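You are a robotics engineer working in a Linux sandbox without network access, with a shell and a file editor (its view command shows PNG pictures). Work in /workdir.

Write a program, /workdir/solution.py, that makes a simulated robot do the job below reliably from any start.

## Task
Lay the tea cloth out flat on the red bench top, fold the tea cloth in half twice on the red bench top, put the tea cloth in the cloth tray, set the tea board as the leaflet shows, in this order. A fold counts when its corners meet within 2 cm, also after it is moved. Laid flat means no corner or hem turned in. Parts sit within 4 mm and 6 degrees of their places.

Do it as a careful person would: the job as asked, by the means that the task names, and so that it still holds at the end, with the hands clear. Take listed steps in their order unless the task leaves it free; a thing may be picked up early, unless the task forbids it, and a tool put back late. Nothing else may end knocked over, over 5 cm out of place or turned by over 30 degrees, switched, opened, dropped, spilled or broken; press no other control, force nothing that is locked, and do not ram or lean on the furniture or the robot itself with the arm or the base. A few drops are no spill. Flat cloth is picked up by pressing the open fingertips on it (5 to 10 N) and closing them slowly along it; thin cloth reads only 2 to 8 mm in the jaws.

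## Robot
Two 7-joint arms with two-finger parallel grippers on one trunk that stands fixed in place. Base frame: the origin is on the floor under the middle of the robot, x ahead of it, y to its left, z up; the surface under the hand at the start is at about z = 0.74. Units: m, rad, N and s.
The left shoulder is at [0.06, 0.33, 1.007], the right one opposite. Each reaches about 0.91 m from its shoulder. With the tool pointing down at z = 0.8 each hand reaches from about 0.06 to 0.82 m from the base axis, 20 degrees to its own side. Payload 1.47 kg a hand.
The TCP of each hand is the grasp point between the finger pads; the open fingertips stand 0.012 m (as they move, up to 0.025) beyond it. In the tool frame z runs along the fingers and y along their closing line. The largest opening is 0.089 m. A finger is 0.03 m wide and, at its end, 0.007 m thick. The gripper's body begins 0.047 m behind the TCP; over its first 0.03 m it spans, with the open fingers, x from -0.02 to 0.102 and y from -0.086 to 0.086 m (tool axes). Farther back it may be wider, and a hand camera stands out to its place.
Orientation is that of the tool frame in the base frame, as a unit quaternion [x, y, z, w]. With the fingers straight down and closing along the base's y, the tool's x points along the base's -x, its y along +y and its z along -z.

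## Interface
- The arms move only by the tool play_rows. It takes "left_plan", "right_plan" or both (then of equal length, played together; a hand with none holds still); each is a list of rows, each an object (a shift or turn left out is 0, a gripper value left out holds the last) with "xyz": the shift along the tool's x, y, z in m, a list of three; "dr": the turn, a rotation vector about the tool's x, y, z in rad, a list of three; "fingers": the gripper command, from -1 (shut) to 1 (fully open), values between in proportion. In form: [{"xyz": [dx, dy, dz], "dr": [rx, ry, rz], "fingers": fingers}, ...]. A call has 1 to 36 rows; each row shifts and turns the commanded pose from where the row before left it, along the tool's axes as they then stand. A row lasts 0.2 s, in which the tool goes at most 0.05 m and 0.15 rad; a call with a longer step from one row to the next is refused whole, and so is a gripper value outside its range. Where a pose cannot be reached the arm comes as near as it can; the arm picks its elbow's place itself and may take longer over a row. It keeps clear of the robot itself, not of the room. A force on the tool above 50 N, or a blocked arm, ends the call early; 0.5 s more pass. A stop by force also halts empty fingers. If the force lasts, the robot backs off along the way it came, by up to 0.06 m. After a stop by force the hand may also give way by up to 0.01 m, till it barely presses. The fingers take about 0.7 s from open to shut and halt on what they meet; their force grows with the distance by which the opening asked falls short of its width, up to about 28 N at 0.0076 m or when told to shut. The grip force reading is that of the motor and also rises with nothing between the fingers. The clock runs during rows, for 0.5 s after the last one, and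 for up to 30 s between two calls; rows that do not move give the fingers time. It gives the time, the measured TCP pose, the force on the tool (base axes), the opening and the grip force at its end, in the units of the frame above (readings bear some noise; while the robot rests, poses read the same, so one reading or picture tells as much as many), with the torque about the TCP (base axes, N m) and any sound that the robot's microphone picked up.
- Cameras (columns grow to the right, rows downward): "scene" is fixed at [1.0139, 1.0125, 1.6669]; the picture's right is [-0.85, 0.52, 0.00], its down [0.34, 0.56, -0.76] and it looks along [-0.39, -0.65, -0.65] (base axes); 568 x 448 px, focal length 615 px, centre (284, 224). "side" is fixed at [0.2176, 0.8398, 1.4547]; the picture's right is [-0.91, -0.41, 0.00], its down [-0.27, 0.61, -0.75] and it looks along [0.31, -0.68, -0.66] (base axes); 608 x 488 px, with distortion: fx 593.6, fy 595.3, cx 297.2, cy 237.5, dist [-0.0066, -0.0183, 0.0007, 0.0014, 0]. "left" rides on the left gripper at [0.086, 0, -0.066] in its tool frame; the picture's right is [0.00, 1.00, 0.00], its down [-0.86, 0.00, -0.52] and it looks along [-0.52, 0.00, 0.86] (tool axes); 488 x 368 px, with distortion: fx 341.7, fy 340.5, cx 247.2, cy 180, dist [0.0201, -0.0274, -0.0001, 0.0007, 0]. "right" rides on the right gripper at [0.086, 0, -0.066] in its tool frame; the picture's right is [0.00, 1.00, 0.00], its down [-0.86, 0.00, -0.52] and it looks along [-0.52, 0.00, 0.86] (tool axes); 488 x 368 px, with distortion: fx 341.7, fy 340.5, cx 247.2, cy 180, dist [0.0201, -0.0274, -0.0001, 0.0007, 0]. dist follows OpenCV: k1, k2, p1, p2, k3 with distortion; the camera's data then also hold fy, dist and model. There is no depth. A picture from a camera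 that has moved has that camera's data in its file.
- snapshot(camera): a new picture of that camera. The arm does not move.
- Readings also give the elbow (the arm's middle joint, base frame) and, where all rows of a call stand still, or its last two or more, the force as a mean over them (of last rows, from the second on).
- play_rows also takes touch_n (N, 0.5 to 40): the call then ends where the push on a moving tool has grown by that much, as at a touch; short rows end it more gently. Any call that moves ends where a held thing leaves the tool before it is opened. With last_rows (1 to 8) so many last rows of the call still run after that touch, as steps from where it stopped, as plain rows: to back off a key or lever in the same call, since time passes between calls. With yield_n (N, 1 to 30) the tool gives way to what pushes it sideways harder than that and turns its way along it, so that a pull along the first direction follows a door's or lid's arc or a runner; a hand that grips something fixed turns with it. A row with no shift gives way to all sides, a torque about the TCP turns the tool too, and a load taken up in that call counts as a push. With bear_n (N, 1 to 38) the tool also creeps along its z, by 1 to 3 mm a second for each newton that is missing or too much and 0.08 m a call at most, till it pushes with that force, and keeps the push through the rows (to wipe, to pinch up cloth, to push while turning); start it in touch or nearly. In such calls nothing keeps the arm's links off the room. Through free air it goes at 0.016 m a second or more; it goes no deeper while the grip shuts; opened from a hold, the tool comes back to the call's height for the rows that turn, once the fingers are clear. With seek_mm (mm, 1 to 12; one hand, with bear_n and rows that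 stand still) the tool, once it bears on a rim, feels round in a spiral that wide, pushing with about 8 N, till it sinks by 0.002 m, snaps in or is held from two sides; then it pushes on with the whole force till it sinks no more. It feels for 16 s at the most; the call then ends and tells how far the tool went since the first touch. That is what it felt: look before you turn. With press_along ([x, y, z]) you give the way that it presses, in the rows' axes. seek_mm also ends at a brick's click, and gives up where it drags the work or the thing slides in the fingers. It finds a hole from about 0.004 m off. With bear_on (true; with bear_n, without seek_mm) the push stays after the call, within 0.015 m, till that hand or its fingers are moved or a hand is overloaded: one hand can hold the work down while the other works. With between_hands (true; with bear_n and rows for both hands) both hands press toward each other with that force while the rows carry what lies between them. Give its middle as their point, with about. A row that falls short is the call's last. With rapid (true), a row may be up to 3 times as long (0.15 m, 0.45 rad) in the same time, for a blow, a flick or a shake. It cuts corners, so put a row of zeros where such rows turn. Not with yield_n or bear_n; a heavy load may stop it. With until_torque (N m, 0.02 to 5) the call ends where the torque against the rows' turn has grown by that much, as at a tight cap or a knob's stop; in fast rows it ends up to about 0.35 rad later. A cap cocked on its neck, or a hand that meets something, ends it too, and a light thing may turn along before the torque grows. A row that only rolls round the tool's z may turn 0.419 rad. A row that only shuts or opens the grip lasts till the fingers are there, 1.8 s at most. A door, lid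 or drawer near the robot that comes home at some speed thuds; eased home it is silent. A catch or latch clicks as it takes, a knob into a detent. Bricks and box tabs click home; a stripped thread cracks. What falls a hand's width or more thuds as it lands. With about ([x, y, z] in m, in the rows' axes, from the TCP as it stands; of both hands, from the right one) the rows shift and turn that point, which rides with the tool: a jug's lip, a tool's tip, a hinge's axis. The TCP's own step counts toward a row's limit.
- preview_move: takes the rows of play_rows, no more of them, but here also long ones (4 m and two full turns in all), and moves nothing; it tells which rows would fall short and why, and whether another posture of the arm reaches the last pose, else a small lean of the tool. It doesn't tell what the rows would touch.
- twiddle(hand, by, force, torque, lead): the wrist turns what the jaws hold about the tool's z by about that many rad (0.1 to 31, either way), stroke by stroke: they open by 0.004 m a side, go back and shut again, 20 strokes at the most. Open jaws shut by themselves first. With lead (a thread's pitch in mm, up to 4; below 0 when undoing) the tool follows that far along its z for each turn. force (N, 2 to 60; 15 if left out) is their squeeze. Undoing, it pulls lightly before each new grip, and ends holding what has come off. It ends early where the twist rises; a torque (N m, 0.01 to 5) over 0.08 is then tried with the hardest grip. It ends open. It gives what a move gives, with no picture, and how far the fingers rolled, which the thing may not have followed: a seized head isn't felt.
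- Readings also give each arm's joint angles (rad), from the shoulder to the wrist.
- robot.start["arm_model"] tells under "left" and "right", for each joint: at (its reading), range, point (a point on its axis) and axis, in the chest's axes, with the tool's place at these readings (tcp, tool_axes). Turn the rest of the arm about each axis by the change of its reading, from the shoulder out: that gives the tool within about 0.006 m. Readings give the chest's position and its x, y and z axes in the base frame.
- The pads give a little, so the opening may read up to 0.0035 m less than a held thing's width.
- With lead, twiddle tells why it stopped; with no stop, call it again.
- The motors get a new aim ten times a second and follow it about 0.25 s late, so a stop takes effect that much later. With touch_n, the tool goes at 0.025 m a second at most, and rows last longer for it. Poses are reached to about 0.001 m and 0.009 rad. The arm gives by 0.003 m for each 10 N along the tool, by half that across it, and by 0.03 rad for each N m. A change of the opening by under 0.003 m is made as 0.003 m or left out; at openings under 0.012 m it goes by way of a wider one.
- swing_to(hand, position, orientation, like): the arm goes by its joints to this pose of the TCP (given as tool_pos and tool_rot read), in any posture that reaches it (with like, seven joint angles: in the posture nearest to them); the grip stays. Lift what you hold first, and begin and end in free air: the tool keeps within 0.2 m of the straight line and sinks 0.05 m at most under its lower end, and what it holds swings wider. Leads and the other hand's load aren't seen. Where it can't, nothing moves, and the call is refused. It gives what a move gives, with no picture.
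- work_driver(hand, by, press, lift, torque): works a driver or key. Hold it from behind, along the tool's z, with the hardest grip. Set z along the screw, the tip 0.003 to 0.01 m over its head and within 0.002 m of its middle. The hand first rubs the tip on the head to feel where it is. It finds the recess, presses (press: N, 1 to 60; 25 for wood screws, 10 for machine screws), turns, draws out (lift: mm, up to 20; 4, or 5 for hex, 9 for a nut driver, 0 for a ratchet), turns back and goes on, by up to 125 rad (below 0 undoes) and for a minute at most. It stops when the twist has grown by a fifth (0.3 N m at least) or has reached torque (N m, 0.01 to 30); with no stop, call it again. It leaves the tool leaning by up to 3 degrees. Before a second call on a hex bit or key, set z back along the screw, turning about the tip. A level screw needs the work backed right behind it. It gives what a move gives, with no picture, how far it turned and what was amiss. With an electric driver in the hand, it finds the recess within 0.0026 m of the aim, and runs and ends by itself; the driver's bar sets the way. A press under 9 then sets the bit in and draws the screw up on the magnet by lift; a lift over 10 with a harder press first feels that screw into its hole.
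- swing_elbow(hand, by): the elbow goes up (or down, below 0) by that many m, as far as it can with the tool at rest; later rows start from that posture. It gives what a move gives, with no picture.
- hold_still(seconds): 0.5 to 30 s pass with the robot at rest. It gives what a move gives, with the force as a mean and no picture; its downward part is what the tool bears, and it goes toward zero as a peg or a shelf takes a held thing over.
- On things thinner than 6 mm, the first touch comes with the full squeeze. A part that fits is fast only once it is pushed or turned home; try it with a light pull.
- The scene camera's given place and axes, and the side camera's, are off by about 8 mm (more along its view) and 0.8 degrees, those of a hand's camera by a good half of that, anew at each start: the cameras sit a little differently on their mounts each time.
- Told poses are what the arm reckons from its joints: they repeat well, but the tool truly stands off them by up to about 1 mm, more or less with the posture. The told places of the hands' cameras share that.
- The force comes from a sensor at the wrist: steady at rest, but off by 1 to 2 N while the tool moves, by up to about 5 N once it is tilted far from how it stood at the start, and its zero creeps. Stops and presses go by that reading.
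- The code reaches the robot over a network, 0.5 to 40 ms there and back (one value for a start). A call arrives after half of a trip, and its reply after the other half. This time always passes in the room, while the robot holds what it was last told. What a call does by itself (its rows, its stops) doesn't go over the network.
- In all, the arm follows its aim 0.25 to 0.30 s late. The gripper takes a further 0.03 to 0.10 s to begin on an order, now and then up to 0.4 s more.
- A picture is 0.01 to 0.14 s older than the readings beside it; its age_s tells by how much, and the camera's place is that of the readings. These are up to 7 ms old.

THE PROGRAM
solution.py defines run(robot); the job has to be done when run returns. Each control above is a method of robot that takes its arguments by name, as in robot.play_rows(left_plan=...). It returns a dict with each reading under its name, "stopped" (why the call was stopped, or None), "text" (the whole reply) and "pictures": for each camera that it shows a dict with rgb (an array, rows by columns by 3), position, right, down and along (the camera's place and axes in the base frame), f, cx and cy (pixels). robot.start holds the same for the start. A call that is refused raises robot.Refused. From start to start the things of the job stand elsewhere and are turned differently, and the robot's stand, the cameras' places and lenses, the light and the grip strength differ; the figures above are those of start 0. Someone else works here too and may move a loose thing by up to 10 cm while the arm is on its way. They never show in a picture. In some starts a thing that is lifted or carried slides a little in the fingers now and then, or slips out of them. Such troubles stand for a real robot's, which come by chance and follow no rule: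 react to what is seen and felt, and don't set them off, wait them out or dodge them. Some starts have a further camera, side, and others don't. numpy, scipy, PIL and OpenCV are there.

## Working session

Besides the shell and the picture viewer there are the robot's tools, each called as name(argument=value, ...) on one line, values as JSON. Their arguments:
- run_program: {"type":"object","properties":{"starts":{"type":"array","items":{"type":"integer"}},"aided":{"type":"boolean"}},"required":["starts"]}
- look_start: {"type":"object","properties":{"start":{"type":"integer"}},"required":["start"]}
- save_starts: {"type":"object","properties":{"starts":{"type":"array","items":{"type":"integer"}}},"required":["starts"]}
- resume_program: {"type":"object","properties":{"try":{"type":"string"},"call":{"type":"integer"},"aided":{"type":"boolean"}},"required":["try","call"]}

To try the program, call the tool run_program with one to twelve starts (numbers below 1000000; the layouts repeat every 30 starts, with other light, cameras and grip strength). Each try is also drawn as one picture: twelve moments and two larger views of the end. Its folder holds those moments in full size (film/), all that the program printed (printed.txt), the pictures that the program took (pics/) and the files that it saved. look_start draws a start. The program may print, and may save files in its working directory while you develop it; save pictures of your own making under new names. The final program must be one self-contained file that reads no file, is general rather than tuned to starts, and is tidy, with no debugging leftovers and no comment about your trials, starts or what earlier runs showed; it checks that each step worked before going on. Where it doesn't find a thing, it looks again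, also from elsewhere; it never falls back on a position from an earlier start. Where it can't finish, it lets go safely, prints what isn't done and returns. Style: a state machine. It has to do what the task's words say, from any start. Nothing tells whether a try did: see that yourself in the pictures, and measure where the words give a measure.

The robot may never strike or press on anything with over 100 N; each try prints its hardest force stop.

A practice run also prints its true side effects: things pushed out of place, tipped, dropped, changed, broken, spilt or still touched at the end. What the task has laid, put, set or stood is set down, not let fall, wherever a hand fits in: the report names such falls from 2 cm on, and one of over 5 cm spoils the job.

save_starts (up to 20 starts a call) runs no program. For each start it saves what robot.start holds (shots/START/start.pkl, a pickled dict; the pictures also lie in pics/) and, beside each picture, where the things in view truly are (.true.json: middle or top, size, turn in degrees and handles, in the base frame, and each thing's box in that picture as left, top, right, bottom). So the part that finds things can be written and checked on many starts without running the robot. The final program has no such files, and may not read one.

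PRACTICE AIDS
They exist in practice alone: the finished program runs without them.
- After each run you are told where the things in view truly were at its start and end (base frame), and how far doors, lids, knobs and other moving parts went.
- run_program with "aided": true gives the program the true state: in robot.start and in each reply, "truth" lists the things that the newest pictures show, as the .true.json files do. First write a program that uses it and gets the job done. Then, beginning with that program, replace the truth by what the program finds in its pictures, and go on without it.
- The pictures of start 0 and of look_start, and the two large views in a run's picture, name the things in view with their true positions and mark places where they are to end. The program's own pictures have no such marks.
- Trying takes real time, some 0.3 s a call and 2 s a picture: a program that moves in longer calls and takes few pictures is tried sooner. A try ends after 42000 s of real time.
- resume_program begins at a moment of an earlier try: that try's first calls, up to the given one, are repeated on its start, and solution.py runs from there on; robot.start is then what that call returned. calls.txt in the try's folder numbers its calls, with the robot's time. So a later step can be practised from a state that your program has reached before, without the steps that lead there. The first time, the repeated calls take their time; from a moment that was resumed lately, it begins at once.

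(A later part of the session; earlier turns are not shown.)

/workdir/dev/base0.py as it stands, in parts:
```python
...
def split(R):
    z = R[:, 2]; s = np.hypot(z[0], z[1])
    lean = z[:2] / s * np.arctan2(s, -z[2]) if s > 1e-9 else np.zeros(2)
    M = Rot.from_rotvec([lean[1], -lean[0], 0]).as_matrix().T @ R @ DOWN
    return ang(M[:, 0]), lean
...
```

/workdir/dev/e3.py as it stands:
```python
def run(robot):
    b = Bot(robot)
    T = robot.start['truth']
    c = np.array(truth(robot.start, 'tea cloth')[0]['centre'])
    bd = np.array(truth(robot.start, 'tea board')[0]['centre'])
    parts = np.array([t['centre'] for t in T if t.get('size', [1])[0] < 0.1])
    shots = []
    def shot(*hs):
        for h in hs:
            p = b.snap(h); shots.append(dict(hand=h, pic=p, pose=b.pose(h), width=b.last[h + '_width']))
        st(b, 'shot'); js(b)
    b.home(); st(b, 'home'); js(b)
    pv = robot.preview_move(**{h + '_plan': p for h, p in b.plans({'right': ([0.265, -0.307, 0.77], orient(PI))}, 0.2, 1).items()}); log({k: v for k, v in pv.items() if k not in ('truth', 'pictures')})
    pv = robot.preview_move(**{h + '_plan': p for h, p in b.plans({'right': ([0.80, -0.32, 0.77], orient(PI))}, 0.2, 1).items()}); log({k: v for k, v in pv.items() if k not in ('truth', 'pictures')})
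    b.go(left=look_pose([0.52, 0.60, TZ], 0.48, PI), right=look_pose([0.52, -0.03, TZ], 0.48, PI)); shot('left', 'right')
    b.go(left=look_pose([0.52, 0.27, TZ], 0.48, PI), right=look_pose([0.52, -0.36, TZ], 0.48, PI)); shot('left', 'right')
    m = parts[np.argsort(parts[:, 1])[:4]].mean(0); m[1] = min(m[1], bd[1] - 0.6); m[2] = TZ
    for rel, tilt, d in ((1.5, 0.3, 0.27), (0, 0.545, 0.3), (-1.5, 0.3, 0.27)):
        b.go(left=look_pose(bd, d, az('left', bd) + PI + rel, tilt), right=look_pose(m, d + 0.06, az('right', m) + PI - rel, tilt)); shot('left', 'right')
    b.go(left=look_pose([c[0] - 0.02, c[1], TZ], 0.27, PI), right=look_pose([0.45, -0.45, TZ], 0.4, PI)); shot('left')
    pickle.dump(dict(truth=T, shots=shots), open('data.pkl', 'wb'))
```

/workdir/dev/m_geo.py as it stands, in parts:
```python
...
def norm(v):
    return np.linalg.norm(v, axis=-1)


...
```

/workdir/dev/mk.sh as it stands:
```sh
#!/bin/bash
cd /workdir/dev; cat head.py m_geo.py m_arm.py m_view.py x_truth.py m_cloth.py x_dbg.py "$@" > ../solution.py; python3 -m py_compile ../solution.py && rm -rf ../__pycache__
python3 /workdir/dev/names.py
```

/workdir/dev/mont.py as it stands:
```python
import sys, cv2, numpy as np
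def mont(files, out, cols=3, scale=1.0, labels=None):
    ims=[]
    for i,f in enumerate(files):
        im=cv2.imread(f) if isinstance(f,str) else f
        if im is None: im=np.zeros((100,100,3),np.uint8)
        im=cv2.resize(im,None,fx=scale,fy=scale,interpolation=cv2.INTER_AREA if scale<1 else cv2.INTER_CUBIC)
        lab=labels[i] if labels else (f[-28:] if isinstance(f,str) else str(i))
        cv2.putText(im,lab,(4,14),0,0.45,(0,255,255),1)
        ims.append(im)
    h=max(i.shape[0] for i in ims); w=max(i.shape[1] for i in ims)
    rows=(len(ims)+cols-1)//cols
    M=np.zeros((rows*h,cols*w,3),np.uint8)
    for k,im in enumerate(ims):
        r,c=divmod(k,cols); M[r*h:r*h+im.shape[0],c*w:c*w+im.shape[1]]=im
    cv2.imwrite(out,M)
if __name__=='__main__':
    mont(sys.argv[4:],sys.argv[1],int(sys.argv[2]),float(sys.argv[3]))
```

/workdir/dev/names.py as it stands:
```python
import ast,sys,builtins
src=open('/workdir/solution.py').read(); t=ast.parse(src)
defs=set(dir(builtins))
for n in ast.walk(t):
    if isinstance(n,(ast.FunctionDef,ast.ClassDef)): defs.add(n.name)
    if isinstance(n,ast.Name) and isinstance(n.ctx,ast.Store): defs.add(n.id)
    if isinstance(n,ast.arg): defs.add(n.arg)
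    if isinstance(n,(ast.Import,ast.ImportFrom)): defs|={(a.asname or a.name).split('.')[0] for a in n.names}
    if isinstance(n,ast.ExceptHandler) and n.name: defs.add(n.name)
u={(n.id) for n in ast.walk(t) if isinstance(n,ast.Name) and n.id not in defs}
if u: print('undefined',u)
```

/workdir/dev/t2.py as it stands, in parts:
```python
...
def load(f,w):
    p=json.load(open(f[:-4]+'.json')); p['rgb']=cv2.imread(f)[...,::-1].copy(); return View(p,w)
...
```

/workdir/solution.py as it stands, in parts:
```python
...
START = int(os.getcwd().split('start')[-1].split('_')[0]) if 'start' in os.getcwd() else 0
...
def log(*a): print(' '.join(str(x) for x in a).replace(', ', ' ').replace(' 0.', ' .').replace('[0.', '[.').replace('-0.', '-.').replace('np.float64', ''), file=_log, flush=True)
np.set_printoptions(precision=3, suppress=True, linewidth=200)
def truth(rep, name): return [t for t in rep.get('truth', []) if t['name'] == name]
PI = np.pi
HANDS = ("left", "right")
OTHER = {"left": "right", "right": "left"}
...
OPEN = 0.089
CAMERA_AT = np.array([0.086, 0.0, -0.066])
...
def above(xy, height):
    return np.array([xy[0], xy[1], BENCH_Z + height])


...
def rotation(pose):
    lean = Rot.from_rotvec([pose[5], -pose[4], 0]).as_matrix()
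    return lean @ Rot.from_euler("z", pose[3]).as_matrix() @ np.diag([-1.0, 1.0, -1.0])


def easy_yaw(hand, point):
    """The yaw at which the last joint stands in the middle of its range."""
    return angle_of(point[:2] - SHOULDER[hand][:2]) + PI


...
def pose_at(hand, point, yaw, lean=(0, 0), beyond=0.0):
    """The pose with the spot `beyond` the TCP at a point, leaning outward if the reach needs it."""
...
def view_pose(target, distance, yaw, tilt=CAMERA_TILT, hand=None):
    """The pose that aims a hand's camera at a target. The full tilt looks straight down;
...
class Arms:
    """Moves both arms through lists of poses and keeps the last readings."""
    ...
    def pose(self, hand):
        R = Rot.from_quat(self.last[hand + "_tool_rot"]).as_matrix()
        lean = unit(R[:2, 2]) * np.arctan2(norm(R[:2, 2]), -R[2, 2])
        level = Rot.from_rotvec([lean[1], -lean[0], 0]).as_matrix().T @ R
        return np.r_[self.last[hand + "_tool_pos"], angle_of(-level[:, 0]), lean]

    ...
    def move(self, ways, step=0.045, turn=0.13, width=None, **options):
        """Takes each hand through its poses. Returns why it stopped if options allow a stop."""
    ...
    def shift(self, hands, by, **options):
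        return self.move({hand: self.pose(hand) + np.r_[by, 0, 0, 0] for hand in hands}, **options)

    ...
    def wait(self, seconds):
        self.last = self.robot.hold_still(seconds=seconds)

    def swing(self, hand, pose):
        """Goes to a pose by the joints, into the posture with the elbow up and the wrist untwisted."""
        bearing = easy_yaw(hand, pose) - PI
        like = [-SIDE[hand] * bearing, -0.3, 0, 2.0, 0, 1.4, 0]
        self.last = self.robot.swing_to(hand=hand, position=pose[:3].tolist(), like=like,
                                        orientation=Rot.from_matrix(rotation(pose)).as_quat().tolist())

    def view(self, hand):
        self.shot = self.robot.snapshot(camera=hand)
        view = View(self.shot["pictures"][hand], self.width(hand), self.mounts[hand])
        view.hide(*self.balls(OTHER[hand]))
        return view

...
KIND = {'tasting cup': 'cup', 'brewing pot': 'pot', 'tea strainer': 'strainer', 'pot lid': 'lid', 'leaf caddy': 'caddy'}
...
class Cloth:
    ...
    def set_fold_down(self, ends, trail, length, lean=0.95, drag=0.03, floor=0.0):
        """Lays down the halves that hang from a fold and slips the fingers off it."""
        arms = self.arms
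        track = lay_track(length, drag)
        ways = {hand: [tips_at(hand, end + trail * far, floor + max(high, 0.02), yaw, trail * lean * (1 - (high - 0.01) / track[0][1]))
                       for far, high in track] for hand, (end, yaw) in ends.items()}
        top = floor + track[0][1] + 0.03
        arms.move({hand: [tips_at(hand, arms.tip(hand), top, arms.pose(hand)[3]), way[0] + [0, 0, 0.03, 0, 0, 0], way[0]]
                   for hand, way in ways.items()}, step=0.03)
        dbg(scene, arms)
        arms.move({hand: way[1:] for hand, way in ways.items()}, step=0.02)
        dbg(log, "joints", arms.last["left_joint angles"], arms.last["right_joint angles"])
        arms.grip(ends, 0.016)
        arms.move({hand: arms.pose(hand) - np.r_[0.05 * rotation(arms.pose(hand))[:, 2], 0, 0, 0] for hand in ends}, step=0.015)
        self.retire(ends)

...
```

View /workdir/view/a.png

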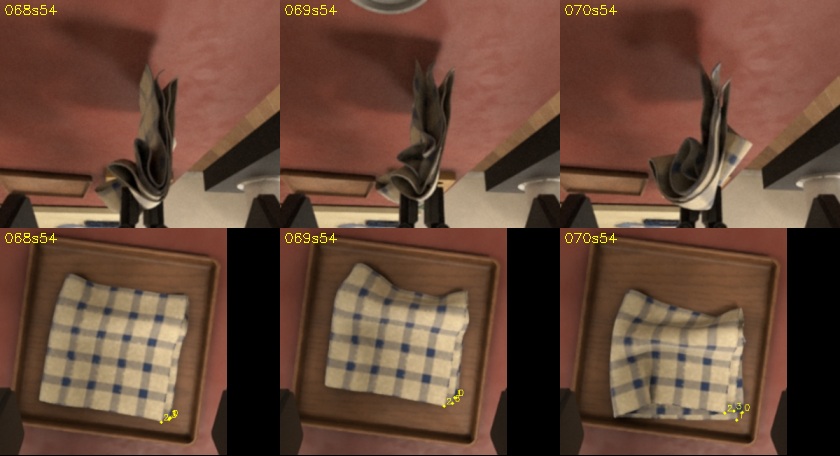

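```bash
cd /workdir; cp dev/e26.py dev/e26_good.py; cat dev/lay.py; python3 - <<'P'
import sys; sys.path.insert(0,'/workdir/dev')
import numpy as np, json, glob
def things(s):
    T=[]
    for f in glob.glob(f'/workdir/shots/{s}/pics/*.true.json'):
        J=json.load(open(f)); J=J if isinstance(J,list) else J.get('things',J)
        for t in J:
            k=t.get('centre',t.get('top'))
            if not any(u['name']==t['name'] and np.linalg.norm(np.subtract(u.get('centre',u.get('top')),k))<.02 for u in T): T.append(t)
    return T
R={}
for s in range(30):
    for t in things(s): R.setdefault(t['name'],[]).append(list(t.get('centre',t.get('top')))+[t.get('yaw',0)]+list(t['size'])[:3])
np.set_printoptions(precision=3,suppress=True,linewidth=200)
for k,v in R.items():
    try: v=np.array(v); print(k,len(v),'min',v.min(0),'max',v.max(0))
    except Exception as e: print(k,len(v))
P
```

```text
import json,glob,numpy as np,cv2,sys
sys.path.insert(0,'dev')
from mont import mont
def things(s):
    T=[]
    for f in sorted(glob.glob(f'shots/{s}/pics/*.true.json')):
        for t in json.load(open(f))['things']:
            k=t.get('centre',t.get('top'))
            if not any(u['name']==t['name'] and u.get('centre',u.get('top'))==k for u in T): T.append(t)
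    return T
if __name__=='__main__':
    ims=[]
    S=250
    def px(p): return (int((0.95-p[1])*S),int((1.2-p[0])*S))
    for s in range(30):
        im=np.full((290,440,3),30,np.uint8)
        for t in sorted(things(s),key=lambda t:t['name']!='red bench top'):
            c=t.get('centre',t.get('top'))
            if t['name']=='tea cloth':
                cv2.fillPoly(im,[np.array([px(p) for p in t['corners']])],(220,220,220)); continue
            if t['name']=='tray': continue
            a=np.radians(t['yaw']);u=np.array([np.cos(a),np.sin(a)]);v=np.array([-u[1],u[0]])
            col={'red bench top':(50,50,110),'tea board':(80,190,220),'cloth tray':(40,90,140),'leaf caddy':(0,120,255),'tasting cup':(100,220,100),'brewing pot':(0,130,0),'tea strainer':(200,200,200),'pot lid':(220,220,0)}.get(t['name'],(255,120,255))
            if t['size'][0]<.07: cv2.circle(im,px(c),int(t['size'][0]/2*S),col,-1)
            else: cv2.fillPoly(im,[np.array([px(np.array(c[:2])+u*i*t['size'][0]/2+v*j*t['size'][1]/2) for i,j in((1,1),(1,-1),(-1,-1),(-1,1))])],col)
        for y in(.33,-.33): cv2.circle(im,px((.06,y)),int(.72*S),(120,120,120),1)
        ims.append(im)
    mont(ims,'view/a.png',5,0.9)
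    print(set(t['name'] for s in range(30) for t in things(s)))Traceback (most recent call last):
  File "<stdin>", line 13, in <module>
KeyError: 'size'
```

```bash
cd /workdir && python3 - <<'P'
import sys; sys.path.insert(0,'/workdir/dev')
import numpy as np
from lay import things
R={}
for s in range(30):
    for t in things(s):
        if 'size' in t: R.setdefault(t['name'],[]).append(list(t.get('centre',t.get('top')))+[t.get('yaw',0)]+list(t['size'])[:3])
np.set_printoptions(precision=3,suppress=True,linewidth=200)
for k,v in R.items():
    try: v=np.array(v); print(k,len(v),'min',v.min(0),'max',v.max(0))
    except Exception as e: print(k,len(v))
P
python3 dev/lay.py >/dev/null
```

```text
red bench top 30 min [  0.575  -0.12    0.74  -90.      1.39    0.79 ] max [  0.775   0.38    0.74  -90.      1.39    0.79 ]
tray 30 min [   0.516    0.177    0.745 -121.       0.2      0.2  ] max [  0.775   0.738   0.745 -60.      0.2     0.2  ]
tea board 30 min [  0.288   0.207   0.751 -98.      0.252   0.148   0.022] max [ 0.502  0.727  0.751 84.     0.252  0.148  0.022]
brewing pot 30 min [   0.24    -0.395    0.771 -165.       0.058    0.057    0.062] max [  0.789   0.313   0.771 131.      0.058   0.057   0.062]
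leaf caddy 30 min [   0.265   -0.394    0.772 -177.       0.044    0.044    0.064] max [  0.76    0.29    0.772 180.      0.044   0.044   0.064]
tasting cup 120 min [   0.189   -0.623    0.759 -179.       0.044    0.042    0.038] max [  0.751   0.386   0.759 180.      0.044   0.042   0.038]
tea strainer 30 min [   0.223   -0.495    0.762 -179.       0.058    0.057    0.045] max [  0.736   0.098   0.762 166.      0.058   0.057   0.045]
pot lid 30 min [   0.278   -0.532    0.755 -164.       0.051    0.051    0.03 ] max [  0.712   0.4     0.755 165.      0.051   0.051   0.03 ]
cloth tray 18 min [   0.516    0.224    0.749 -121.       0.21     0.21     0.018] max [  0.758   0.641   0.749 -68.      0.21    0.21    0.018]
leaflet 9 min [   0.716   -0.09     0.873 -103.       0.42     0.193    0.265] max [  0.889   0.214   0.873 -74.      0.42    0.193   0.265]
```

View /workdir/view/a.png

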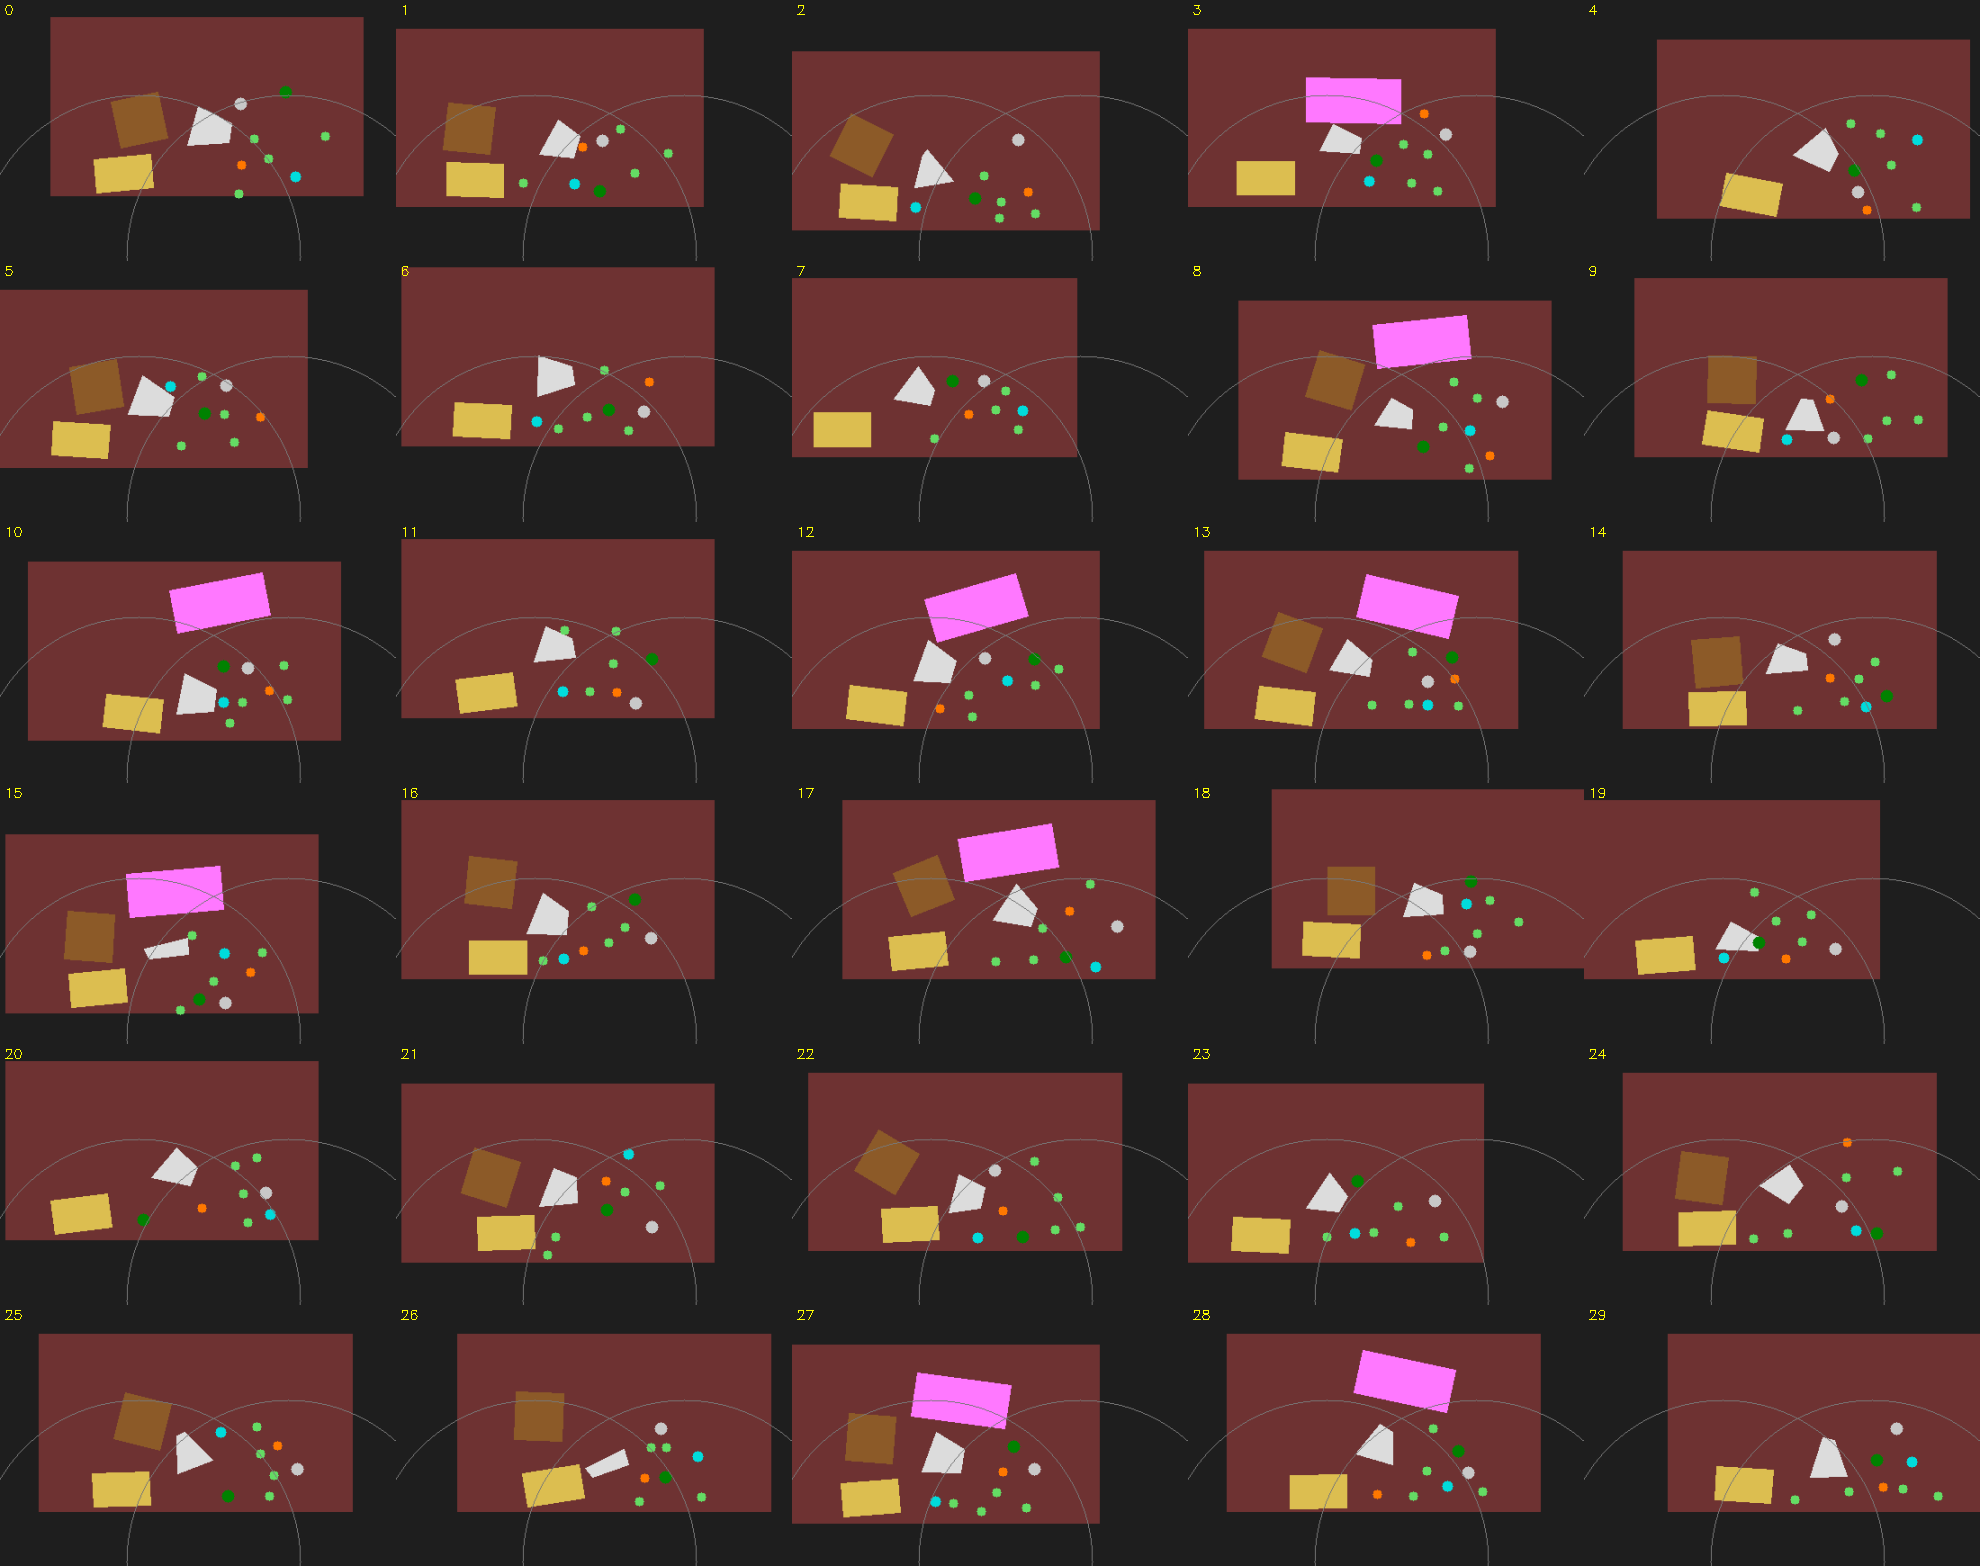

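```bash
cd /workdir && ls runs/006_start7/pics | grep png | tr '\n' ' '; python3 - <<'P'
import sys,glob; sys.path.insert(0,'/workdir/dev'); from mont import mont
F=sorted(glob.glob('/workdir/runs/006_start7/pics/*left.png')+glob.glob('/workdir/runs/006_start7/pics/*right.png'))
print(len(F)); F=F[2:14]
mont(F,'/workdir/view/a.png',4,0.9,[f.split('/')[-1] for f in F])
P
```

```text
000_left.png 000_right.png 000_scene.png 000_side.png 007_left.png 008_right.png 011_left.png 012_right.png 015_left.png 016_right.png 018_left.png 019_right.png 022_left.png 023_right.png 025_left.png 13
```

View /workdir/view/a.png

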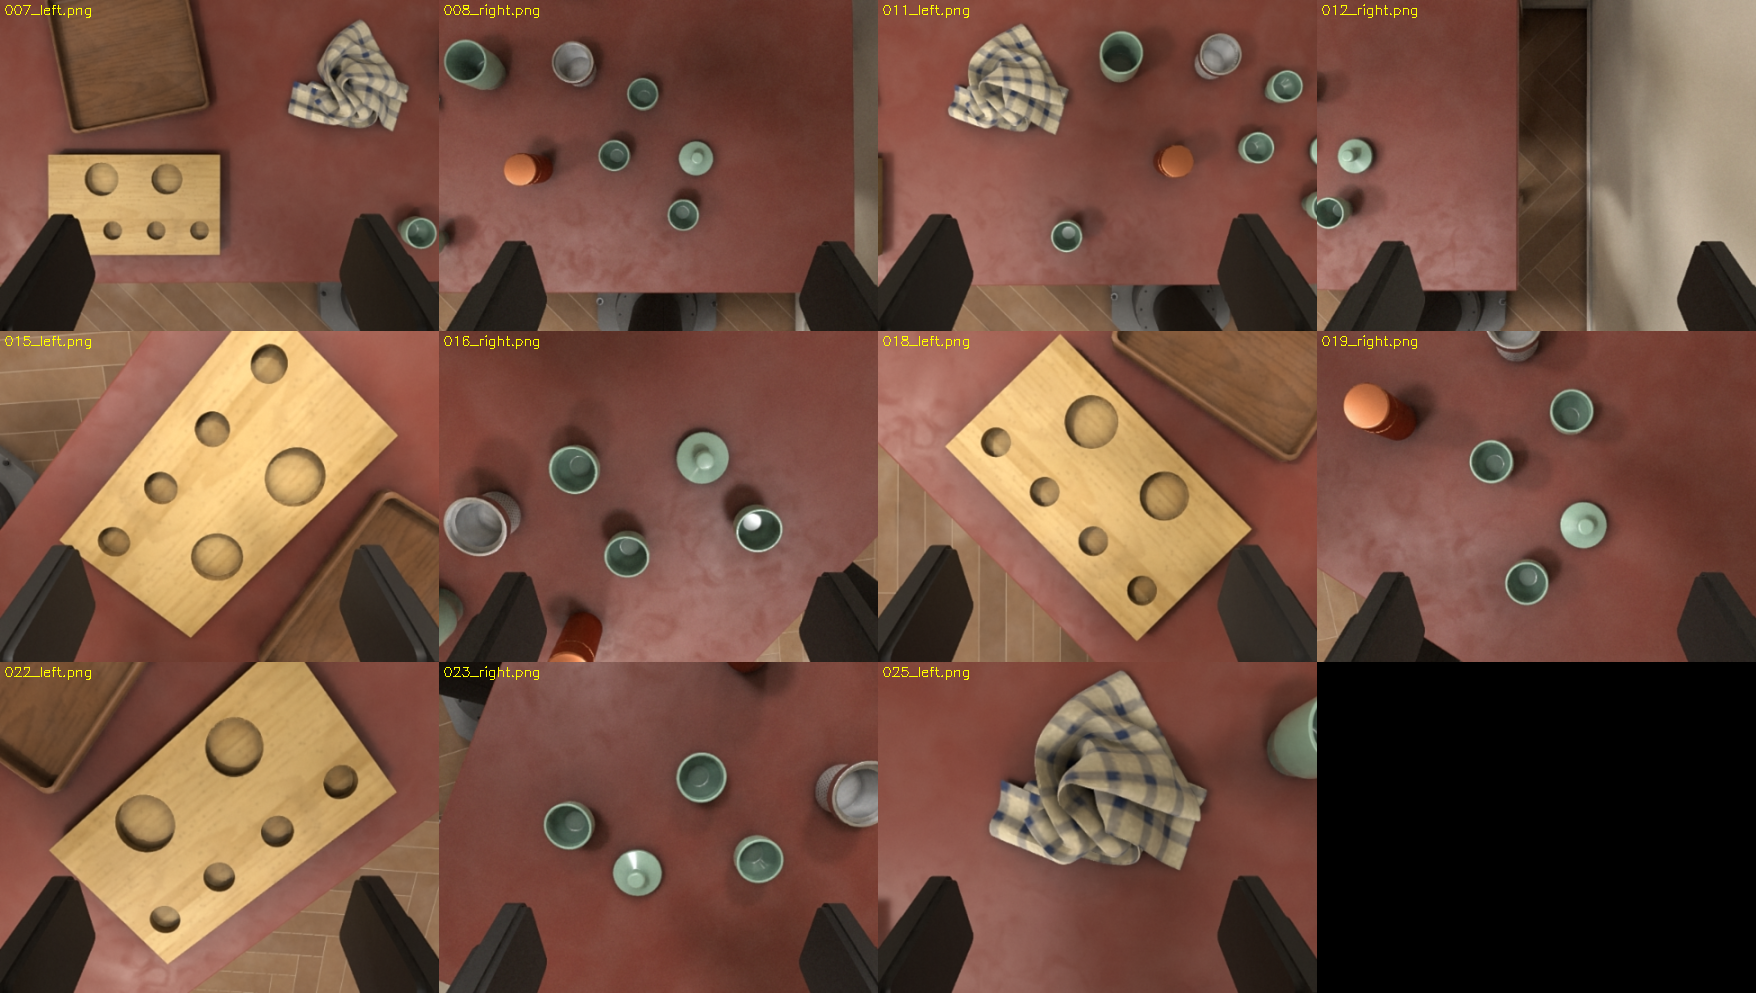

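```bash
cd /workdir
cat > dev/e27.py <<'P'
def go(robot):
    a = Arms(robot); D = []; T = []
    def shot(h, tag):
        v = a.view(h); D.append((tag, h, dict(v.__dict__), a.pose(h), a.shot['truth']))
        for t in a.shot['truth']:
            k = t.get('centre', t.get('top'))
            if not any(u['name'] == t['name'] and norm(np.subtract(u.get('centre', u.get('top')), k)) < .02 for u in T): T.append(t)
    try:
        for h, y in (('left', 0.6), ('right', -0.35)): a.swing(h, view_pose(above([0.38, y], 0), 0.5, PI, hand=h))
        for x, yl, yr in ((0.38, 0.6, 0.0), (0.68, 0.6, 0.0), (0.68, 0.2, -0.38), (0.38, 0.2, -0.38)):
            a.move({h: view_pose(above([x, y], 0), 0.5, PI, hand=h) for h, y in zip(HANDS, (yl, yr))}, width=OPEN); a.wait(0.5)
            for h in HANDS: shot(h, 'survey')
        W = {'truth': T}; B = np.array(truth(W, 'tea board')[0]['centre']); B[2] = 0.762
        a.move({'right': pose_at('right', [0.35, -0.5, 1.1], PI)})
        easy = easy_yaw('left', B)
        for turn, d, tilt in ((0, 0.42, 0.545), (1.5, 0.42, 0.545), (1.5, 0.24, 0.3), (0, 0.24, 0.3), (-1.5, 0.24, 0.3), (-1.5, 0.42, 0.545)):
            p = view_pose(B, d, easy + turn, tilt); eye = p[:3] + rotation(p) @ CAMERA_AT; p[:2] += B[:2] - eye[:2]
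            a.move({'left': p}); a.wait(0.5); shot('left', 'board'); log(turn, d, a.last['left_joint angles'])
        a.move({'left': pose_at('left', [0.35, 0.6, 1.1], PI)})
        parts = sorted([t for t in T if t['name'] in KIND], key=lambda t: t['centre'][1])
        for t in parts:
            c = np.array(t['centre']); h = 'right' if c[1] < -0.05 else 'left'
            if h == 'left': a.move({'right': pose_at('right', [0.35, -0.5, 1.1], PI)})
            a.move({h: view_pose(above(c, 0.04), 0.24, easy_yaw(h, c), hand=h)}); a.wait(0.5); shot(h, 'top ' + KIND[t['name']])
            if START == 107:
                yaw = easy_yaw(h, c) + (1.4 if h == 'right' else -1.4) * (1 if c[1] > -0.3 else -1)
                a.move({h: view_pose(above(c, 0.03), 0.2, yaw, -0.42)}); a.wait(0.5); shot(h, 'side ' + KIND[t['name']])
                a.shift([h], [0, 0, 0.1])
    finally: pickle.dump((D, T), open('data.pkl', 'wb'))
P
dev/mk.sh e27.py; python3 dev/mock.py 107 | tail -2; rm -f data.pkl; python3 - <<'P'
import sys; sys.path.insert(0,'dev')
exec(open('solution.py').read())
print(view_pose(above([.5,0],.03),.2,0,-.42)[:3])
P
```

```text
-1.5 .42 [2.126 -.555 -1.707 1.777 -.571 1.325 -2.588]
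calls 65 time 86.09999999999998
[0.441 0.    0.859]
```

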